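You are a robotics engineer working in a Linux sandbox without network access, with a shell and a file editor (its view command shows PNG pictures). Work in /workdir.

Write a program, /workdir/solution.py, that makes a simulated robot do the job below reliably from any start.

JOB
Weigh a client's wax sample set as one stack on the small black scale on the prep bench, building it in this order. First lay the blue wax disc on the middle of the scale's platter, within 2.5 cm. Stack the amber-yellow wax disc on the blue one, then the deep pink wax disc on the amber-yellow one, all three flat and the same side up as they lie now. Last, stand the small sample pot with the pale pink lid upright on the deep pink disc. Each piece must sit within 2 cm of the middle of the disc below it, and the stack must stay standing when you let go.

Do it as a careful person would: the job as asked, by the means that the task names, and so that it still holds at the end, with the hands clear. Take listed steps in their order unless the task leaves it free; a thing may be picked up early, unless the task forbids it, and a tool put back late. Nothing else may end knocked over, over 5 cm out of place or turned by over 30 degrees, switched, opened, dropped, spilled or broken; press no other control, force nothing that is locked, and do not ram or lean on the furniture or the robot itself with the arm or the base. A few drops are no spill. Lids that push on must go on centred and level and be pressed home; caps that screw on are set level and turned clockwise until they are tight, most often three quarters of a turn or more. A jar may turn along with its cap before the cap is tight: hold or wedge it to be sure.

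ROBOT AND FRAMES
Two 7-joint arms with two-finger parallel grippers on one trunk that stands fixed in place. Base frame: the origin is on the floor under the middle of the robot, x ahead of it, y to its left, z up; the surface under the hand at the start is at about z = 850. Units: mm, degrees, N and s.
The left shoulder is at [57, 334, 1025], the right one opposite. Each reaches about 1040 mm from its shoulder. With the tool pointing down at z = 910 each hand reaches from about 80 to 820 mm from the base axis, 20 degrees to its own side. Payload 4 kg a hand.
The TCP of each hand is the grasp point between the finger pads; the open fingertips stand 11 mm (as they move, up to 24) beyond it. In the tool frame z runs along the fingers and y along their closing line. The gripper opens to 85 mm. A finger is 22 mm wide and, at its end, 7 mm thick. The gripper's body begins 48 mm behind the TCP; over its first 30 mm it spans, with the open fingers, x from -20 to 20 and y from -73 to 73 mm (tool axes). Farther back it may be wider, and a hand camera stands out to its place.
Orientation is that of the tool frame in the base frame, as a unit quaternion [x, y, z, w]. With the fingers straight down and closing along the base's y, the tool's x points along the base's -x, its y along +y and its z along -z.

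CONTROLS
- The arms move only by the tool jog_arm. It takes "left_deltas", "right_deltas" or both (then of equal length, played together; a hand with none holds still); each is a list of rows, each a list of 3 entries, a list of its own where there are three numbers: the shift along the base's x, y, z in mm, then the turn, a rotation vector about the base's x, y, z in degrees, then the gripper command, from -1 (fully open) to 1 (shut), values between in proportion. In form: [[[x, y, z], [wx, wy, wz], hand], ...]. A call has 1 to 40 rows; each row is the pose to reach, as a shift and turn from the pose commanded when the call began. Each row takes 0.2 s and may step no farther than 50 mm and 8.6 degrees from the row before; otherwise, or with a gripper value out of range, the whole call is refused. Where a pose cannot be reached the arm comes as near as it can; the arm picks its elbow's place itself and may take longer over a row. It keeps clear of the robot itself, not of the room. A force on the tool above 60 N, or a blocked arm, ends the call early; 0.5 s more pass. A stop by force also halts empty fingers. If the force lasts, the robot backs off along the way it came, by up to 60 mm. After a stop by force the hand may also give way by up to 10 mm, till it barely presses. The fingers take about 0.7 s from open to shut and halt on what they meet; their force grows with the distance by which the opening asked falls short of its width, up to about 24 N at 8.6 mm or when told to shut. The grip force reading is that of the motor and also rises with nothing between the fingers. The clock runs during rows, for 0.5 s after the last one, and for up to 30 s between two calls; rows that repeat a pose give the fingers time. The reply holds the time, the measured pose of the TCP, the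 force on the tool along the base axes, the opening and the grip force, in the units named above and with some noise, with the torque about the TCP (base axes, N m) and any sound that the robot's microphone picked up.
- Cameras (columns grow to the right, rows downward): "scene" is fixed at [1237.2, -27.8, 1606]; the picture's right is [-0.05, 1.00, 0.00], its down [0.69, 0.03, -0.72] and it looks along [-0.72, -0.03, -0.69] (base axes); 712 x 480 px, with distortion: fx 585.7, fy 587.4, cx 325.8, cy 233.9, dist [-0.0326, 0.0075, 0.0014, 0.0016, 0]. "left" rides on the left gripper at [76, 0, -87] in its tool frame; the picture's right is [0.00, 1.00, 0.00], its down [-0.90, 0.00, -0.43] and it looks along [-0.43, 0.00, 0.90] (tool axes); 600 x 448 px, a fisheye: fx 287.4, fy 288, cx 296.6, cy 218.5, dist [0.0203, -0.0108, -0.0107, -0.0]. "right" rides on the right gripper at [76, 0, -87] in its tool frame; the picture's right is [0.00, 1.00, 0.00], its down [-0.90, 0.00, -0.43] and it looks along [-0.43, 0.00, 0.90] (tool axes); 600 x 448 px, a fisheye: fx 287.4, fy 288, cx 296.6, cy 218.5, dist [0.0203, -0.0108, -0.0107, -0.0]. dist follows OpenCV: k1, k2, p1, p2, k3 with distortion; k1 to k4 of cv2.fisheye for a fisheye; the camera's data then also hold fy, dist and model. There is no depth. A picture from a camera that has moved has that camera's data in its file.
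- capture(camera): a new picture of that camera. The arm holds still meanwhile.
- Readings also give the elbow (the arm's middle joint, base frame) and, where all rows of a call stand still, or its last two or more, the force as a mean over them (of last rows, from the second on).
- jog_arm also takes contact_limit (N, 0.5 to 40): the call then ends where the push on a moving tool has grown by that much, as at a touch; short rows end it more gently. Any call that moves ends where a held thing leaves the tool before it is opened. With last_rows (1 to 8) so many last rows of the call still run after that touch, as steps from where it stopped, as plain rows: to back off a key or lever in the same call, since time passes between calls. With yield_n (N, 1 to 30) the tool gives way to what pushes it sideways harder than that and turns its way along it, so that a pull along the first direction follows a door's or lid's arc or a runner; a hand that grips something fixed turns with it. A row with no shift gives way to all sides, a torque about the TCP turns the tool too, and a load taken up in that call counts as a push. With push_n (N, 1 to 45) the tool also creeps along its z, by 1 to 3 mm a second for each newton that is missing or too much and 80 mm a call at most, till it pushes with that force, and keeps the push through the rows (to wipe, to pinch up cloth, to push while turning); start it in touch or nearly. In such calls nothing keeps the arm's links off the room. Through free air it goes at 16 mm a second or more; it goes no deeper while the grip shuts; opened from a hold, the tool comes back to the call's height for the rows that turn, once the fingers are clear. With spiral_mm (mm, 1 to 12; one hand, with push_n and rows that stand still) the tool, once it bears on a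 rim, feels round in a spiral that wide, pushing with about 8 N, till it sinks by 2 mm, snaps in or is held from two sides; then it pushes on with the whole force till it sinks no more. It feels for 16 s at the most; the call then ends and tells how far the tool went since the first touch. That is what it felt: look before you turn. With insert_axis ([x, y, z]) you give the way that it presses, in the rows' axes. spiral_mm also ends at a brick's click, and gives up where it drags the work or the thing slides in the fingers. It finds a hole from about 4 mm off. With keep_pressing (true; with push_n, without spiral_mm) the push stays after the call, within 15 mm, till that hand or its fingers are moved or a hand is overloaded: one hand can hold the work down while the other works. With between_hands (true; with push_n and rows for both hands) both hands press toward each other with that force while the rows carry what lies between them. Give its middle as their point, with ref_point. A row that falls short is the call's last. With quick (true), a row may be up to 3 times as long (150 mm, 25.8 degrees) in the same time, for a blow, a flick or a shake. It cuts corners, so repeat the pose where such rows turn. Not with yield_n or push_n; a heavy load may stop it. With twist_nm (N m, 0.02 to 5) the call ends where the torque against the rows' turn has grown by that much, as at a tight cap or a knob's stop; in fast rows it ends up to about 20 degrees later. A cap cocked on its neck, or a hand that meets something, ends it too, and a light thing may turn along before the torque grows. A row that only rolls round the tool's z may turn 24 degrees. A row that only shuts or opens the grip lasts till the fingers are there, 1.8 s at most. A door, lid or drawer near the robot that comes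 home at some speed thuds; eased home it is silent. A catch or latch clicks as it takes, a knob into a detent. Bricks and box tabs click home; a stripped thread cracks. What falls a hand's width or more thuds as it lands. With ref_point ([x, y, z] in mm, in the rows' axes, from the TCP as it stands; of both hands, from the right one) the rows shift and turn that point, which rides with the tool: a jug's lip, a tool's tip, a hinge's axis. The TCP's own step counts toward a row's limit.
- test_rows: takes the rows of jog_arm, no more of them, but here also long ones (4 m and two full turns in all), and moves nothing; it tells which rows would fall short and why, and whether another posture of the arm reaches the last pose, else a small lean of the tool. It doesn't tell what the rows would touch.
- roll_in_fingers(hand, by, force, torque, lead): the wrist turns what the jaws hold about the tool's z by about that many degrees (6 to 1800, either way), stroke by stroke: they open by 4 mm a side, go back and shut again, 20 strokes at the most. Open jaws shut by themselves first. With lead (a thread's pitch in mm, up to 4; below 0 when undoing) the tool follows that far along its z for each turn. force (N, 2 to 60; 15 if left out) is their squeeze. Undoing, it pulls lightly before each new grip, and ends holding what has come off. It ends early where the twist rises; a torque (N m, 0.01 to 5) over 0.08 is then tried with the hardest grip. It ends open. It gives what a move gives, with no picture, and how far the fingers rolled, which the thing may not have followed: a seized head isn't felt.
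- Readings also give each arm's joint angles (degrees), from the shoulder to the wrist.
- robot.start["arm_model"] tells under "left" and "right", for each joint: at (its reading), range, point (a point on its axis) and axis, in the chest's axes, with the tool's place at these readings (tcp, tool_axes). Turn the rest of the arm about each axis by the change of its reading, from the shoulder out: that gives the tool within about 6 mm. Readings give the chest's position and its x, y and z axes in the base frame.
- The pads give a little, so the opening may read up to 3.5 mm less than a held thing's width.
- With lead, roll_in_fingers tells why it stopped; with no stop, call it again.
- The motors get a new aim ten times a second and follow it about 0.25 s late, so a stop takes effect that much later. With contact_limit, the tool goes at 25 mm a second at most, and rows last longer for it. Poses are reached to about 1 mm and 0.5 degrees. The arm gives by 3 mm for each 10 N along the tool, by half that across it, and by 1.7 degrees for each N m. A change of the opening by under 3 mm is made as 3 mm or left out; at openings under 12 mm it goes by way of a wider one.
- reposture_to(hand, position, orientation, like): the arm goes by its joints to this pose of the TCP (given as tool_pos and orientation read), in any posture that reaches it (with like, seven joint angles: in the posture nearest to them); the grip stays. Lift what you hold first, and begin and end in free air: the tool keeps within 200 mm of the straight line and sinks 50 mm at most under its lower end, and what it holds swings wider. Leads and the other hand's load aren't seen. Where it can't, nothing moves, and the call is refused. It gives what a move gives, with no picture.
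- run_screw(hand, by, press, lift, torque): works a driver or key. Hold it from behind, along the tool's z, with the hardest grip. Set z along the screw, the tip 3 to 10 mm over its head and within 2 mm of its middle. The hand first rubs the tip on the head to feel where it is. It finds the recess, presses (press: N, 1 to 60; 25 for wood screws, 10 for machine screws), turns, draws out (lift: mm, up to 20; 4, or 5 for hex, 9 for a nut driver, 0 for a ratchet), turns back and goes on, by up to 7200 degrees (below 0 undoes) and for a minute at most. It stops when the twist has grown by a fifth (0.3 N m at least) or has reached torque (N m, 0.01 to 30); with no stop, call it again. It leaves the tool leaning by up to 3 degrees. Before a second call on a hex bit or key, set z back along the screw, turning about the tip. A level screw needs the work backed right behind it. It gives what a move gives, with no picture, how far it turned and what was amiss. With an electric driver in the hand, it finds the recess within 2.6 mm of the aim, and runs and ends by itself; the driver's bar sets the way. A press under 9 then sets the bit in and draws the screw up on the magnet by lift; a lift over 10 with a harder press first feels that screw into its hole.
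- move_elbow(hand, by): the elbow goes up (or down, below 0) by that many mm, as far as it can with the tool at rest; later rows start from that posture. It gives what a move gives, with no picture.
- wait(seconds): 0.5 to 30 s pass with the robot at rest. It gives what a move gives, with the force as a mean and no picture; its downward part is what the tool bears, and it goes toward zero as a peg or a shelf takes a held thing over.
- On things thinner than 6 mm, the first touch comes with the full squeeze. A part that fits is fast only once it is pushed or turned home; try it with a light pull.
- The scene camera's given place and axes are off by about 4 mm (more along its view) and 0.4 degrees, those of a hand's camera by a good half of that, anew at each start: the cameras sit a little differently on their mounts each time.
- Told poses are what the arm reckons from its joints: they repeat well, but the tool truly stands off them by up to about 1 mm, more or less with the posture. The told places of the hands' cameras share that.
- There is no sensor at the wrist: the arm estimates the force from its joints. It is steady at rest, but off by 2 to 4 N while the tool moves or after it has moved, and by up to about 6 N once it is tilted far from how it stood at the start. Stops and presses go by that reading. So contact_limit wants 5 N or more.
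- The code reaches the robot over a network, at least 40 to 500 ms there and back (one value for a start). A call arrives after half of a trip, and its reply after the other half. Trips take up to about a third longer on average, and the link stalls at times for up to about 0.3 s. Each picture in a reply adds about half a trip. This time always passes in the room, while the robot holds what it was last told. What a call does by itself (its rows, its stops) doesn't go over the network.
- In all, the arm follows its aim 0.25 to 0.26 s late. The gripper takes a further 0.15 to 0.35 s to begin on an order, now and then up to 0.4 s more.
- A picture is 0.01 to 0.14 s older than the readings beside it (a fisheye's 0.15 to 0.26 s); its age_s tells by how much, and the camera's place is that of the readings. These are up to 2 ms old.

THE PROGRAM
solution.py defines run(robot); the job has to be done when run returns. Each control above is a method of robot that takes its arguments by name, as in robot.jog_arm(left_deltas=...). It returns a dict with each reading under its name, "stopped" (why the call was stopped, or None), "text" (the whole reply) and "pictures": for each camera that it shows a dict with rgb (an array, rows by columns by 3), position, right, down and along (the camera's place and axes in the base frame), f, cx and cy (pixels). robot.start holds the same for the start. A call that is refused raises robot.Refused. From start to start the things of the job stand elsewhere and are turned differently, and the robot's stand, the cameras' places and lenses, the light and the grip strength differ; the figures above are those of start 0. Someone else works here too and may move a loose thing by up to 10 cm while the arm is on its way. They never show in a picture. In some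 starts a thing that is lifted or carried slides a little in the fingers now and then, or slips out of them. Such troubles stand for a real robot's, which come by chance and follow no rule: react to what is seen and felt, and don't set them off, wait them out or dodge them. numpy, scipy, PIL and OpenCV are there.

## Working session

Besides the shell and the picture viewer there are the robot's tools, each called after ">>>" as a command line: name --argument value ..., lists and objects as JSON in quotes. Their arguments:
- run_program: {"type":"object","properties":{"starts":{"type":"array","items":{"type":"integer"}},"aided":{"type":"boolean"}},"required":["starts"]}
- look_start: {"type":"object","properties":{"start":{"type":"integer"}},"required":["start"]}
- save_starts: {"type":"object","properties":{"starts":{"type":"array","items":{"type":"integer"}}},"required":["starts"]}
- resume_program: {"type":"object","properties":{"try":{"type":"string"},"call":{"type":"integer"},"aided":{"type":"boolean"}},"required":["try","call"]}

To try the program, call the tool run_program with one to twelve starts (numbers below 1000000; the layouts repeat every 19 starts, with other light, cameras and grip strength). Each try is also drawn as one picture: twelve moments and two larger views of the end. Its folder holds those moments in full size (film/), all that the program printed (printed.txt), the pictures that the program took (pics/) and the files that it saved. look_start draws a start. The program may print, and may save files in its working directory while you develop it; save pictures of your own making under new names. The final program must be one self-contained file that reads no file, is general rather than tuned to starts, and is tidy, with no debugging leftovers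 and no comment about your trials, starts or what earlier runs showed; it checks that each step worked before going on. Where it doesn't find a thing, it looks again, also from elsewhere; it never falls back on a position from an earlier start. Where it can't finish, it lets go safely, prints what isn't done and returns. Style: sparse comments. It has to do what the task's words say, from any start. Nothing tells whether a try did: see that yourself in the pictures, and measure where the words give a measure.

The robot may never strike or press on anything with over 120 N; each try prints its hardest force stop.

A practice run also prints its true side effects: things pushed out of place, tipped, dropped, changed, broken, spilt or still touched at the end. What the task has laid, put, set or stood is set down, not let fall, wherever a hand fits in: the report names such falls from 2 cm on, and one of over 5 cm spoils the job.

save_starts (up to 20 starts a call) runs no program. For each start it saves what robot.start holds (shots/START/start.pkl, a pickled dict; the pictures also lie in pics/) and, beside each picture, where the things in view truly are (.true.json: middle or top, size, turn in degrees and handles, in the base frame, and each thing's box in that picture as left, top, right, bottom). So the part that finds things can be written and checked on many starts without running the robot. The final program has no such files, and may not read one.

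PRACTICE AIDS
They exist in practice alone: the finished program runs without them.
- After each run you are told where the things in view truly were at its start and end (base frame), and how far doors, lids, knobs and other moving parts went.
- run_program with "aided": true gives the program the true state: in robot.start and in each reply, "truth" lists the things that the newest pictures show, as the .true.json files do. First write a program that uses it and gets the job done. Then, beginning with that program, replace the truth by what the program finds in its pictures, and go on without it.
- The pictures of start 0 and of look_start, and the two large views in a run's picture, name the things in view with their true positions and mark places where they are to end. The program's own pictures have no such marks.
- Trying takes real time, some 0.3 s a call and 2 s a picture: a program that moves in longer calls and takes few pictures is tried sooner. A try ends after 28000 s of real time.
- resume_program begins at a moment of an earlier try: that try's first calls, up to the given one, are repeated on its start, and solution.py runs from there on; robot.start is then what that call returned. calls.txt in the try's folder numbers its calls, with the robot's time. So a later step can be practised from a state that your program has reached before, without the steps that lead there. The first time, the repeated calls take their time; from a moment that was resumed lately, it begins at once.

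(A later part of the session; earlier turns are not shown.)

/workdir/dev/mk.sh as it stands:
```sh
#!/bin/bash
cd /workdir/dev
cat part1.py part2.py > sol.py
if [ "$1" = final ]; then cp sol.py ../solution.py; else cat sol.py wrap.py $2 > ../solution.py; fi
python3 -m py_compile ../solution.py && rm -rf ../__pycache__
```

```bash
cd /workdir; cat dev/part2.py
```

```text
# ---------------------------------------------------------------- moving

REST = {"left": np.array([330.0, 560.0, 1150.0]), "right": np.array([330.0, -400.0, 1120.0])}
OPEN = 85.0
JAW_PLAY = 14.0
FULL_BITE = 8.6
NARROWEST = 15.0
WRIST_TO_TCP = 309.5
LEANS = (30, 38, 46, 54)
# Leans to take a fallen pot with, each with the lean to let it go with.
TIPS_FROM_SIDE = {22: 74, 66: -8}
TIPS_FROM_LID = {2: 74, 66: -8}
EASY_JOINTS = [0, 0, 0, 90, 0, 90, 0]

Grip = namedtuple("Grip", "arm yaw lean cost")


def attitude(yaw, lean):
    """Fingers down and leaning toward the yaw, with the camera on their upper side."""
    return Rotation.from_euler("ZYZ", [yaw, 180 - lean, 180], degrees=True)


def fingertip(opening):
    return np.interp(opening, (0, 30, 40, 55, 85), (24, 23.3, 22.2, 20, 11))


def grip_offset(piece, yaw, lean):
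    """From a piece's underside to the TCP. The discs taper upward, so the grip is at the foot."""
    lowest = attitude(yaw, lean).apply([-11, 0, fingertip(2 * piece.radius)])
    return np.r_[0.15 * (lean - 45) * heading(yaw), 1.8] - lowest


def gripper_points(piece):
    """Points on the gripper, in tool axes, as it stands round a piece."""
    tip, inner = fingertip(2 * piece.radius), piece.radius + JAW_PLAY / 2
    # Each slice: z, half thickness, and the y that it spans.
    slices = [(tip, 11, inner, inner + 7), (5, 11, inner, inner + 9), (-15, 11, inner, inner + 14),
              (-30, 14, inner, inner + 24), (-48, 20, 0, inner + 35), (-70, 20, 0, inner + 35),
              (-90, 38, 0, 40), (-140, 45, 0, 45)]
    return np.array([(x, side * y, z) for z, half, near, far in slices for side in (-1, 1)
                     for x in (-half, 0, half) for y in np.linspace(near, far, 4)])


class Arm:
    def __init__(self, robot, side):
        self.robot, self.side, self.reading = robot, side, robot.start
        self.model = robot.start["arm_model"][side]
        self.shoulder = np.add(robot.start["chest position"], self.model["point"][1])
        self.jaws = OPEN
        self.yaw, self.lean = 0.0, 0.0
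        self.full_grips = []
        self.height_bias = 0.0

    @property
    def at(self):
        return np.array(self.reading[self.side + "_tool_pos"], float)

    @property
    def turn(self):
        return Rotation.from_quat(self.reading[self.side + "_orientation"])

    @property
    def opening(self):
        return self.reading[self.side + "_opening"]

    @property
    def grip_force(self):
        return self.reading[self.side + "_grip_force"]

    @property
    def holding(self):
        return self.grip_force > 2

    @property
    def joints(self):
        return np.array(self.reading[self.side + "_joint angles"])

    @property
    def winding(self):
        """How far the shoulder's two turning joints are from their middles."""
        return np.abs(self.joints[[0, 2]]).max()

    def bearing(self, points):
        way = points[..., :2] - self.shoulder[:2]
        return np.degrees(np.arctan2(way[..., 1], way[..., 0]))

    def reaches(self, at, yaw, lean):
        back, up = WRIST_TO_TCP * heading(90 - lean)
        stretch = np.hypot(span(at[..., :2] - back * heading(yaw), self.shoulder),
                           at[..., 2] + up - self.shoulder[2])
        return (stretch > 300) & (stretch < 715)

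    def view(self):
        return View(self.robot.capture(camera=self.side)["pictures"][self.side])

    def jog(self, shifts_and_turns, **options):
        rows = [[shift, turn, 1 - 2 * self.jaws / OPEN] for shift, turn in shifts_and_turns]
        self.reading = self.robot.jog_arm(**{self.side + "_deltas": rows}, **options)
        return not self.reading["stopped"]

    def set_jaws(self, opening):
        self.jaws = opening
        self.jog([([0, 0, 0], [0, 0, 0])] * 2)

    def squeeze(self, width, force):
        """Ask for an opening so far under the width that the fingers press with that force."""
        strength = max(self.full_grips, default=45.0)
        opening = max(width - FULL_BITE * force / strength, NARROWEST)
        if opening < self.jaws - 2.5:
            self.set_jaws(opening)
        if self.holding and self.opening - self.jaws > FULL_BITE + 2:
            self.full_grips.append(self.grip_force)

    def follow(self, poses, step=38, **options):
        """Go through (position, yaw, lean) poses; False if stopped or fallen short."""
        track = [(self.at, self.turn)]
        for goal, self.yaw, self.lean in poses:
            at, turn = track[-1]
            swing = (attitude(self.yaw, self.lean) * turn.inv()).as_rotvec()
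            count = int(max(np.linalg.norm(goal - at) / step, np.linalg.norm(swing) / 0.12)) + 1
            for share in np.arange(1, count + 1) / count:
                track.append((at + share * (goal - at), Rotation.from_rotvec(share * swing) * turn))
        for first in range(1, len(track), 40):
            part, undo = track[first:first + 40], self.turn.inv()
            rows = [((at - self.at).tolist(), (turn * undo).as_rotvec(degrees=True).tolist())
                    for at, turn in part]
            if not self.jog(rows, **options) or not self.is_at(*part[-1]):
                return False
        return True

    def is_at(self, at, turn):
        return np.linalg.norm(self.at - at) < 6 and (turn * self.turn.inv()).magnitude() < 0.06

    def move(self, at, **options):
        return self.follow([(at, self.yaw, self.lean)], **options)

    def travel(self, at, yaw, lean):
        """Go through free air, changing the arm's posture if the one it has falls short."""
        if self.is_at(at, attitude(yaw, lean)) and abs(self.opening - self.jaws) < 5:
            return
        if self.follow([(at, yaw, lean)]):
            return
        if self.reading["stopped"]:
            raise Setback(f"the {self.side} hand was stopped on its way")
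        self.reposture(at)

    def reposture(self, at):
        self.reading = self.robot.reposture_to(
            hand=self.side, position=at.tolist(), like=EASY_JOINTS,
            orientation=attitude(self.yaw, self.lean).as_quat().tolist())

    def unfold(self):
        """Bring the camera to the far side of the hand, turning the way the wrist allows."""
        way = np.sign(self.model["at"][6] * self.model["axis"][6][2])
        rest = REST[self.side]
        self.follow([((self.at + rest) / 2, 90 * way, 0), (rest, 0, 0)])

    def unbend_wrist(self):
        """A wrist bent the wrong way soon meets its limits; change that high over the bench."""
        if self.joints[5] > 0:
            return
        yaw = self.bearing(self.at)
        high = np.r_[self.shoulder[:2] + 680 * heading(yaw), BENCH + 230]
        self.follow([(high, yaw, 30)])
        if self.joints[5] < 0:
            with suppress(self.robot.Refused):
                self.reposture(high)

    def rest(self):
        self.travel(REST[self.side], 0, 0)
        if self.winding > 70:
            with suppress(self.robot.Refused):
                self.reposture(REST[self.side])

    def withdraw(self):
        """Straight up out of whatever is round the fingers, then up and back."""
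        clear = self.at + 40 * UP
        above = clear + np.r_[-60 * heading(self.yaw), 65]
        self.follow([(clear, self.yaw, self.lean), (above, self.yaw, self.lean)], step=22)


# ---------------------------------------------------------------- planning

CARRY_HEIGHT = 28.0
CARRY_MARGIN = 16.0
HAND_RADIUS = 38.0


def clutter_heights(things):
    tall = swell(wide_parts(things, 28), 12) > 0
    return BENCH + np.where(tall, 55.0, 20.0 * things)


def find_detour(start, goal, price, allowed):
    """The corner that makes the cheapest way of two straight legs."""
    corners = GRID[::10, ::10][allowed[::10, ::10]]
    corners = np.vstack([(start + goal) / 2, corners])
    shares = np.linspace(0, 1, 40)[:, None, None]
    cost = sum(span(corners, end) * lookup(price, end + shares * (corners - end)).mean(axis=0)
               for end in (start, goal))
    return corners[cost.argmin()]


def low_track(corners, heights):
    """Places for a piece's underside along the corners, just high enough to clear all."""
    marks = np.r_[0, np.cumsum(span(corners[1:], corners[:-1]))]
    along = np.linspace(0, marks[-1], int(marks[-1] / 20) + 2)
    xy = np.stack([np.interp(along, marks, column) for column in corners.T], axis=1)
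    needed = np.maximum(lookup(swell(heights, HAND_RADIUS), xy) + CARRY_MARGIN, BENCH + CARRY_HEIGHT)
    return np.c_[xy, (needed - np.abs(along[:, None] - along)).max(axis=1)]


# ---------------------------------------------------------------- the job

SEATED_WITHIN = 9.0
MAX_STEPS = 36


class Job:
    def __init__(self, robot):
        self.robot = robot
        self.left, self.right = self.arms = Arm(robot, "left"), Arm(robot, "right")
        self.scale = None
        self.stack = []
        self.lead = None
        self.failed_grips = []
        self.first_rise = {}
        self.pot_was_handled = False
        # The arm that is down at the bench, and its piece's underside from the TCP, by its yaw.
        self.arm = self.held = None

    @property
    def piece(self):
        return PIECES[len(self.stack)]

    @property
    def goal(self):
        if not self.stack:
            return np.r_[self.scale.middle, PLATTER]
        return self.stack[-1] + PIECES[len(self.stack) - 1].height * UP

    def build(self):
        for arm in self.arms:
            arm.unfold()
        self.locate_scale()
        for _ in range(MAX_STEPS):
            try:
                self.step()
            except (Setback, self.robot.Refused) as trouble:
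                print(f"Trying the {self.piece.name} again: {trouble}.")
                self.let_go()
            if len(self.stack) == len(PIECES):
                return
        raise Stuck("too many attempts failed")

    def step(self):
        """Look at the piece; count it if it sits on the stack, else bring it on its way."""
        place, lid_yaw, view = self.locate_piece()
        self.lead = place
        off = span(place, self.goal)
        if off < SEATED_WITHIN:
            print(f"The {self.piece.name} is in place, {off:.0f} mm off the middle.")
            self.stack.append(place)
            self.lead, self.failed_grips = None, []
            return
        self.chart(view, place)
        if lid_yaw is not None:
            print("The sample pot lies on its side; standing it up.")
            self.tip_pot(place, lid_yaw)
            return
        self.approach(place, self.grips(place, self.stacking_leans()))
        view = self.arm.view()
        if self.pot_was_handled and see_piece(view, POT_BASE, place, 9) is not None:
            print("The sample pot is upside down; laying it on its side.")
            self.tip_pot(place)
            return
        seen = see_piece(view, self.piece, place, 9)
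        if seen is None:
            raise Setback("it has moved")
        if self.is_upside_down(seen[2] - place[2]):
            print(f"The {self.piece.name} is upside down; turning it over.")
            self.turn_disc_over(np.r_[seen[:2], place[2]])
            return
        self.pick(view.dropped(seen, place[2]))
        if self.arm is self.left:
            self.put_aside()
        else:
            self.put_on_stack()

    # ---- what is where

    def survey(self):
        for arm in self.arms:
            arm.rest()
        self.scene = View(self.robot.capture(camera="scene")["pictures"]["scene"])
        self.things, self.bare, blue = find_clutter(self.scene)
        self.cloth = ndimage.binary_fill_holes(blue & (swell(wide_parts(blue, 60), 26) > 0))

    def overviews(self):
        """The scene camera's view, then views from the hands over each part of the bench."""
        self.survey()
        yield self.scene
        for spot in lattice((560, -260), (780, 460), (220, 240)).reshape(-1, 2):
            view = self.look(np.r_[spot, BENCH + 110])
            if view:
                yield view

    def look(self, place):
        grip = min(self.grips(place), key=lambda grip: grip.cost, default=None)
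        if grip is None:
            return None
        self.hover(place, grip)
        return grip.arm.view()

    def locate_scale(self):
        for overview in self.overviews():
            lead = find_scale(overview)
            view = lead and self.look(np.r_[lead.middle, PLATTER])
            self.scale = view and find_scale(view)
            if self.scale:
                return
        raise Stuck("the scale is not to be seen")

    def follow_scale(self, view):
        scale = find_scale(view)
        if scale and span(scale.middle, self.scale.middle) > 8:
            self.stack = [np.r_[scale.middle + turned(self.scale.own(place), scale.yaw), place[2]]
                          for place in self.stack]
            self.scale = scale

    def leads(self):
        if self.lead is not None:
            yield from self.lead[:2] + [(0, 0), (40, 0), (0, 40)]
        for overview in self.overviews():
            yield from [xy for _, xy in find_blobs(overview, self.piece, *AREA) if xy[0] < 970][:3]

    def sight(self, view, near):
        place = see_piece(view, self.piece, near, 140)
        if place is not None or not self.pot_was_handled:
            return place, None
        place, lid_yaw = see_fallen_pot(view, near, 120)
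        if place is not None and self.scale.off_body(place) > 0:
            return place, lid_yaw
        return see_piece(view, POT_BASE, near, 100), None

    def locate_piece(self):
        """The piece's underside, where its lid points if it has fallen, and the view from above."""
        for lead in self.leads():
            found = None
            for _ in range(3):
                near = np.r_[lead[:2], lookup(self.supports(), lead)]
                view = self.look(near)
                if view is None:
                    break
                if self.scale.off_platter(near) < 0:
                    self.follow_scale(view)
                lead, lid_yaw = self.sight(view, near)
                if lead is None:
                    break
                found = view.dropped(lead, lookup(self.supports(), lead)), lid_yaw, view
                if span(lead, near) < 25:
                    break
            if found:
                return found
        raise Stuck(f"the {self.piece.name} is not to be seen")

    def supports(self):
        """Height of what a piece would rest on, over the whole bench."""
        level = BENCH + 4.0 * self.cloth
        level[self.scale.off_body(GRID) < 0] = PANEL
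        level[self.scale.off_platter(GRID) < 0] = PLATTER
        for piece, place in zip(PIECES, self.stack):
            level[span(GRID, place) < piece.radius + 1] = place[2] + piece.height
        return level

    def chart(self, view, place):
        """Heights of all but the piece: near it from the hand's view, else from the scene's."""

        def off_scale(seen_by, margin):
            raised = seen_by.shifted(GRID, BENCH, PLATTER)
            return np.minimum(self.scale.off_body(GRID), self.scale.off_body(raised)) > margin

        things, _, blue = find_clutter(view)
        away = span(GRID, place)
        at_rim = view.shifted(GRID, BENCH, place[2] + self.piece.rim)
        others = span(at_rim, place) > self.piece.radius + 5
        cloth = blue & others & (swell(self.cloth, 30) > 0)
        near = clutter_heights(things & others & ~cloth & off_scale(view, 6) & (away < 200))
        far = clutter_heights(self.things & ~self.cloth & off_scale(self.scene, 25))
        supports = np.where((away < 70) & self.cloth, BENCH + 4.0 * cloth, self.supports())
        self.heights = np.maximum.reduce([near, np.where(away > 70, far, BENCH + 4.0 * cloth), supports])
        self.heights[span(self.scale.own(GRID), Scale.BUTTON) < 14] = PLATTER

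    # ---- taking a piece

    def stacking_leans(self):
        above = self.goal + 40 * UP
        return [lean for lean in LEANS if self.right.reaches(above, self.right.bearing(above), lean)]

    def grips(self, place, leans=LEANS, lid_yaw=None):
        """Ways to take the piece. A pot on its side is taken in line with its axis."""
        for arm in self.arms:
            bearing = arm.bearing(place)
            ways = [(swing, lean) for swing in range(-75, 76, 15) for lean in leans]
            if lid_yaw is not None:
                swing = (lid_yaw - bearing + 90) % 360 - 90
                ways = [(swing, min(leans)) if swing < 90 else (swing - 180, max(leans))]
            for swing, lean in ways:
                yaw = bearing + swing
                if arm.reaches(place + grip_offset(self.piece, yaw, lean), yaw, lean):
                    cost = 0.02 * abs(swing) + 0.12 * abs(lean - 30) + 2.5 * (arm is self.left)
                    yield Grip(arm, yaw, lean, cost)

    def choose_grip(self, place, grips):
        margins = [swell(self.heights, margin) for margin in (0, 2, 4, 6, 8)]
        points = gripper_points(self.piece)

        def cost(grip):
            at = place + grip_offset(self.piece, grip.yaw, grip.lean)
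            hand = at + attitude(grip.yaw, grip.lean).apply(points)
            hits = np.array([hand[:, 2] < lookup(heights, hand) for heights in margins])
            failures = sum(span(where, place) < 15 and abs(yaw - grip.yaw) < 20
                           for where, yaw in self.failed_grips)
            return grip.cost + 2 * hits.any(axis=1).sum() + 40 * hits.mean() + 6 * failures

        grip = min(grips, key=cost, default=None)
        if grip is None:
            raise Stuck(f"the {self.piece.name} is out of reach")
        return grip

    def hover(self, place, grip):
        for arm in self.arms:
            arm.jaws = OPEN
            arm.unbend_wrist()
            if arm is not grip.arm or arm.winding > 130:
                arm.rest()
        at = place + grip_offset(self.piece, grip.yaw, grip.lean)
        grip.arm.travel(at + np.r_[-60 * heading(grip.yaw), 105], grip.yaw, grip.lean)

    def approach(self, place, grips):
        grip = self.choose_grip(place, grips)
        self.failed_grips.append((place, grip.yaw))
        self.hover(place, grip)
        self.arm, grip.arm.jaws = grip.arm, 2 * self.piece.radius + JAW_PLAY
        at = place + grip_offset(self.piece, grip.yaw, grip.lean)
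        if not self.arm.move(at + 32 * UP, step=25):
            raise Setback("the hand could not get over it")

    def pick(self, place):
        self.lower_round(place)
        seen = see_piece(self.arm.view(), self.piece, place, 7)
        if seen is None:
            raise Setback("it is not between the fingers")
        self.arm.height_bias = seen[2] - place[2]
        self.close_on(place)

    def lower_round(self, place):
        arm = self.arm
        at = place + grip_offset(self.piece, arm.yaw, arm.lean)
        if not arm.move(at, step=5, contact_limit=8):
            if arm.at[2] > at[2] + 4:
                raise Setback("something is under the fingers")
            arm.move(arm.at + 3 * UP)

    def close_on(self, place):
        piece, arm = self.piece, self.arm
        self.pot_was_handled |= piece is POT
        arm.squeeze(2 * piece.radius - 1, piece.bears)
        arm.squeeze(arm.opening, piece.bears)
        if not arm.holding or not -6 < arm.opening - 2 * piece.radius < 4:
            raise Setback("the fingers did not close on it")
        self.note_hold(place)
        self.failed_grips.pop()

    # ---- carrying it

    def note_hold(self, place):
        way = place - self.arm.at
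        self.held = np.r_[turned(way[:2], -self.arm.yaw), way[2]]

    def tcp_for(self, place, yaw):
        return place - np.r_[turned(self.held[:2], yaw), self.held[2]]

    def held_place(self):
        return self.arm.at + np.r_[turned(self.held[:2], self.arm.yaw), self.held[2]]

    def confirm(self, arrived=True):
        self.lead = self.held_place()
        self.arm.squeeze(self.arm.opening, self.piece.bears)
        if not self.arm.holding:
            raise Setback("it slipped out of the fingers")
        if not arrived:
            raise Setback("the hand could not go on with it")

    def carry(self, goal, direct=False):
        """Take the piece over a goal, low and round other things, so that a slip does no harm."""
        arm, start = self.arm, self.held_place()[:2]
        corners = [start, goal[:2]]
        if not direct:
            price = 1 + 3 * swell(~self.bare | (self.heights > BENCH), 22)
            price += 30 * swell(self.heights > BENCH + 40, HAND_RADIUS + 10)
            reach = max(span(np.array(corners), arm.shoulder))
            allowed = (price == 1) & (span(GRID, arm.shoulder) < reach)
            corners.insert(1, find_detour(*corners, price, allowed))
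        track = low_track(np.array(corners), self.heights)
        swing = (arm.yaw - arm.bearing(start)) * np.linspace(1, 0, len(track))
        poses = [(self.tcp_for(place, yaw), yaw, arm.lean)
                 for place, yaw in zip(track, arm.bearing(track) + swing)]
        self.confirm(arm.follow(poses, step=24))

    def check_hold(self):
        """Measure how the piece sits in the fingers; returns the view and how far it has slid."""
        view, expected = self.arm.view(), self.held_place()
        seen = see_piece(view, self.piece, expected, 12)
        if seen is None:
            return view, 0.0
        slid = np.clip(expected[2] - seen[2] + self.arm.height_bias, -2, 14)
        self.note_hold(view.dropped(seen, expected[2] - slid))
        return view, slid

    def put_on_stack(self):
        """Come in over the platter's side, and climb only once the platter is underneath."""
        arm, goal = self.arm, self.goal
        side = np.sign(self.scale.own(GRID[self.bare].mean(axis=0))[1])
        entry, outside = goal[:2] + turned(np.array([[-44, 50 * side], [-44, 130 * side]]), self.scale.yaw)
        if self.scale.off_platter(self.held_place()) > 0:
            self.carry(outside)
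            if self.check_hold()[1] > 5:
                print(f"The {self.piece.name} has slid in the fingers; taking a new grip.")
                self.put_aside()
                return
        self.carry(entry, direct=True)
        view, _ = self.check_hold()
        if self.stack and not self.shows_stack(view):
            print("The stack is not as it was left.")
            self.carry(outside, direct=True)
            self.put_aside()
            self.lead = self.stack.pop()
            return
        over = self.tcp_for(goal + 12 * UP, arm.yaw)
        climb = np.r_[arm.at[:2], max(arm.at[2], over[2])]
        self.confirm(arm.follow([(at, arm.yaw, arm.lean) for at in (climb, over)], step=16))
        self.set_down(goal[2])

    def shows_stack(self, view):
        top, place = PIECES[len(self.stack) - 1], self.stack[-1]
        blobs = find_blobs(view, top, place[:2] - 50, place[:2] + 50, place[2])
        return any(span(xy, place) < 10 for _, xy in blobs)

    def free_spot(self, *leans):
        """A free part of the bench nearby, which the right hand gets at easily."""
        room = ndimage.distance_transform_edt(self.bare & (self.heights <= BENCH)) * CELL
        holds = np.dstack([GRID, np.full(room.shape, BENCH + 60)])
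        handy = span(GRID, self.right.shoulder) < 790
        for lean in leans:
            handy &= self.arm.reaches(holds, self.arm.bearing(GRID), lean)
        score = np.minimum(room, 60) - 0.1 * span(GRID, self.held_place())
        return GRID[handy][score[handy].argmax()]

    def put_aside(self):
        self.carry(self.free_spot(self.arm.lean))
        self.set_down(BENCH)

    def set_down(self, level):
        """Feel down until the piece rests, let go and draw the hand away."""
        arm = self.arm
        lowest = self.tcp_for(np.r_[self.held_place()[:2], BENCH - 8], arm.yaw)
        for _ in range(2):
            arm.move(lowest, step=1, contact_limit=5)
            self.confirm()
            # The force reading is rough, so a touch that comes early is tried once more.
            if self.held_place()[2] < level + 2.5:
                break
        arm.move(arm.at + 1.5 * UP)
        self.release()

    def release(self):
        arm, self.arm, self.held = self.arm, None, None
        arm.set_jaws(2 * self.piece.radius + JAW_PLAY)
        arm.withdraw()

    def let_go(self):
        if self.held is not None and self.arm.holding:
            with suppress(Setback):
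                self.set_down(lookup(self.supports(), self.held_place()))
        if self.arm:
            self.release()

    # ---- righting a piece that has fallen over

    def is_upside_down(self, rise):
        """A disc is widest at its foot, so overturned it seems to stand higher than at first."""
        first = self.first_rise.setdefault((self.arm, self.piece), rise)
        return self.piece in DISCS and rise > first + 6.5

    def take_fallen(self, place, leans, lid_yaw=None):
        self.approach(place, self.grips(place, leans, lid_yaw))
        self.lower_round(place)
        self.close_on(place)
        return self.arm

    def tip_pot(self, place, lid_yaw=None):
        """Tip the pot so far that it settles a quarter turn on."""
        tips = TIPS_FROM_LID if lid_yaw is None else TIPS_FROM_SIDE
        arm = self.take_fallen(place, tips, lid_yaw)
        lean = tips[arm.lean]
        self.carry(self.free_spot(arm.lean, lean))
        place = self.held_place()
        arrived = arm.follow([(place + grip_offset(POT, arm.yaw, lean), arm.yaw, lean)])
        self.note_hold(place - 4 * UP)
        self.confirm(arrived)
        self.set_down(BENCH)

    def turn_disc_over(self, place):
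        """Turn the disc well past its edge, so that it settles on its flat face."""
        arm = self.take_fallen(place, [66])
        self.carry(self.free_spot(arm.lean, 15))
        arrived = arm.follow([(arm.at, arm.yaw, 30), (arm.at, arm.yaw + 135, -54)])
        self.note_hold(arm.at - 30 * UP)
        self.confirm(arrived)
        self.set_down(BENCH)


def run(robot):
    job = Job(robot)
    try:
        job.build()
    except (Stuck, Setback, robot.Refused) as trouble:
        print(f"Stopping: {trouble}.")
    try:
        job.let_go()
        for arm in job.arms:
            arm.rest()
    except (Setback, robot.Refused) as trouble:
        print(f"The hands are not back at rest: {trouble}.")
    missing = [piece.name for piece in PIECES[len(job.stack):]]
    print("Not stacked: " + ", ".join(missing) + "." if missing else "The stack is complete.")
```

```bash
cd /workdir; dev/mk.sh final; python3 -m pyflakes solution.py 2>&1 | head; awk 'length>110{print FILENAME": "FNR": "length}' solution.py; python3 - <<'E'
import ast,re,collections
src=open('/workdir/solution.py').read()
t=ast.parse(src)
names=set()
for n in ast.walk(t):
    if isinstance(n,(ast.FunctionDef,ast.ClassDef)): names.add(n.name)
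for n in t.body:
    if isinstance(n,ast.Assign):
        for x in n.targets:
            if isinstance(x,ast.Name): names.add(x.id)
for n in sorted(names):
    if len(re.findall(r'\b'+n+r'\b',src))<2: print('unused',n)
E
grep -n "open(\|truth\|pickle\|start 0\|debug\|imwrite" solution.py; wc solution.py
```

```text
python3.13: No module named pyflakes
unused run
  989  4895 41462 solution.py
```

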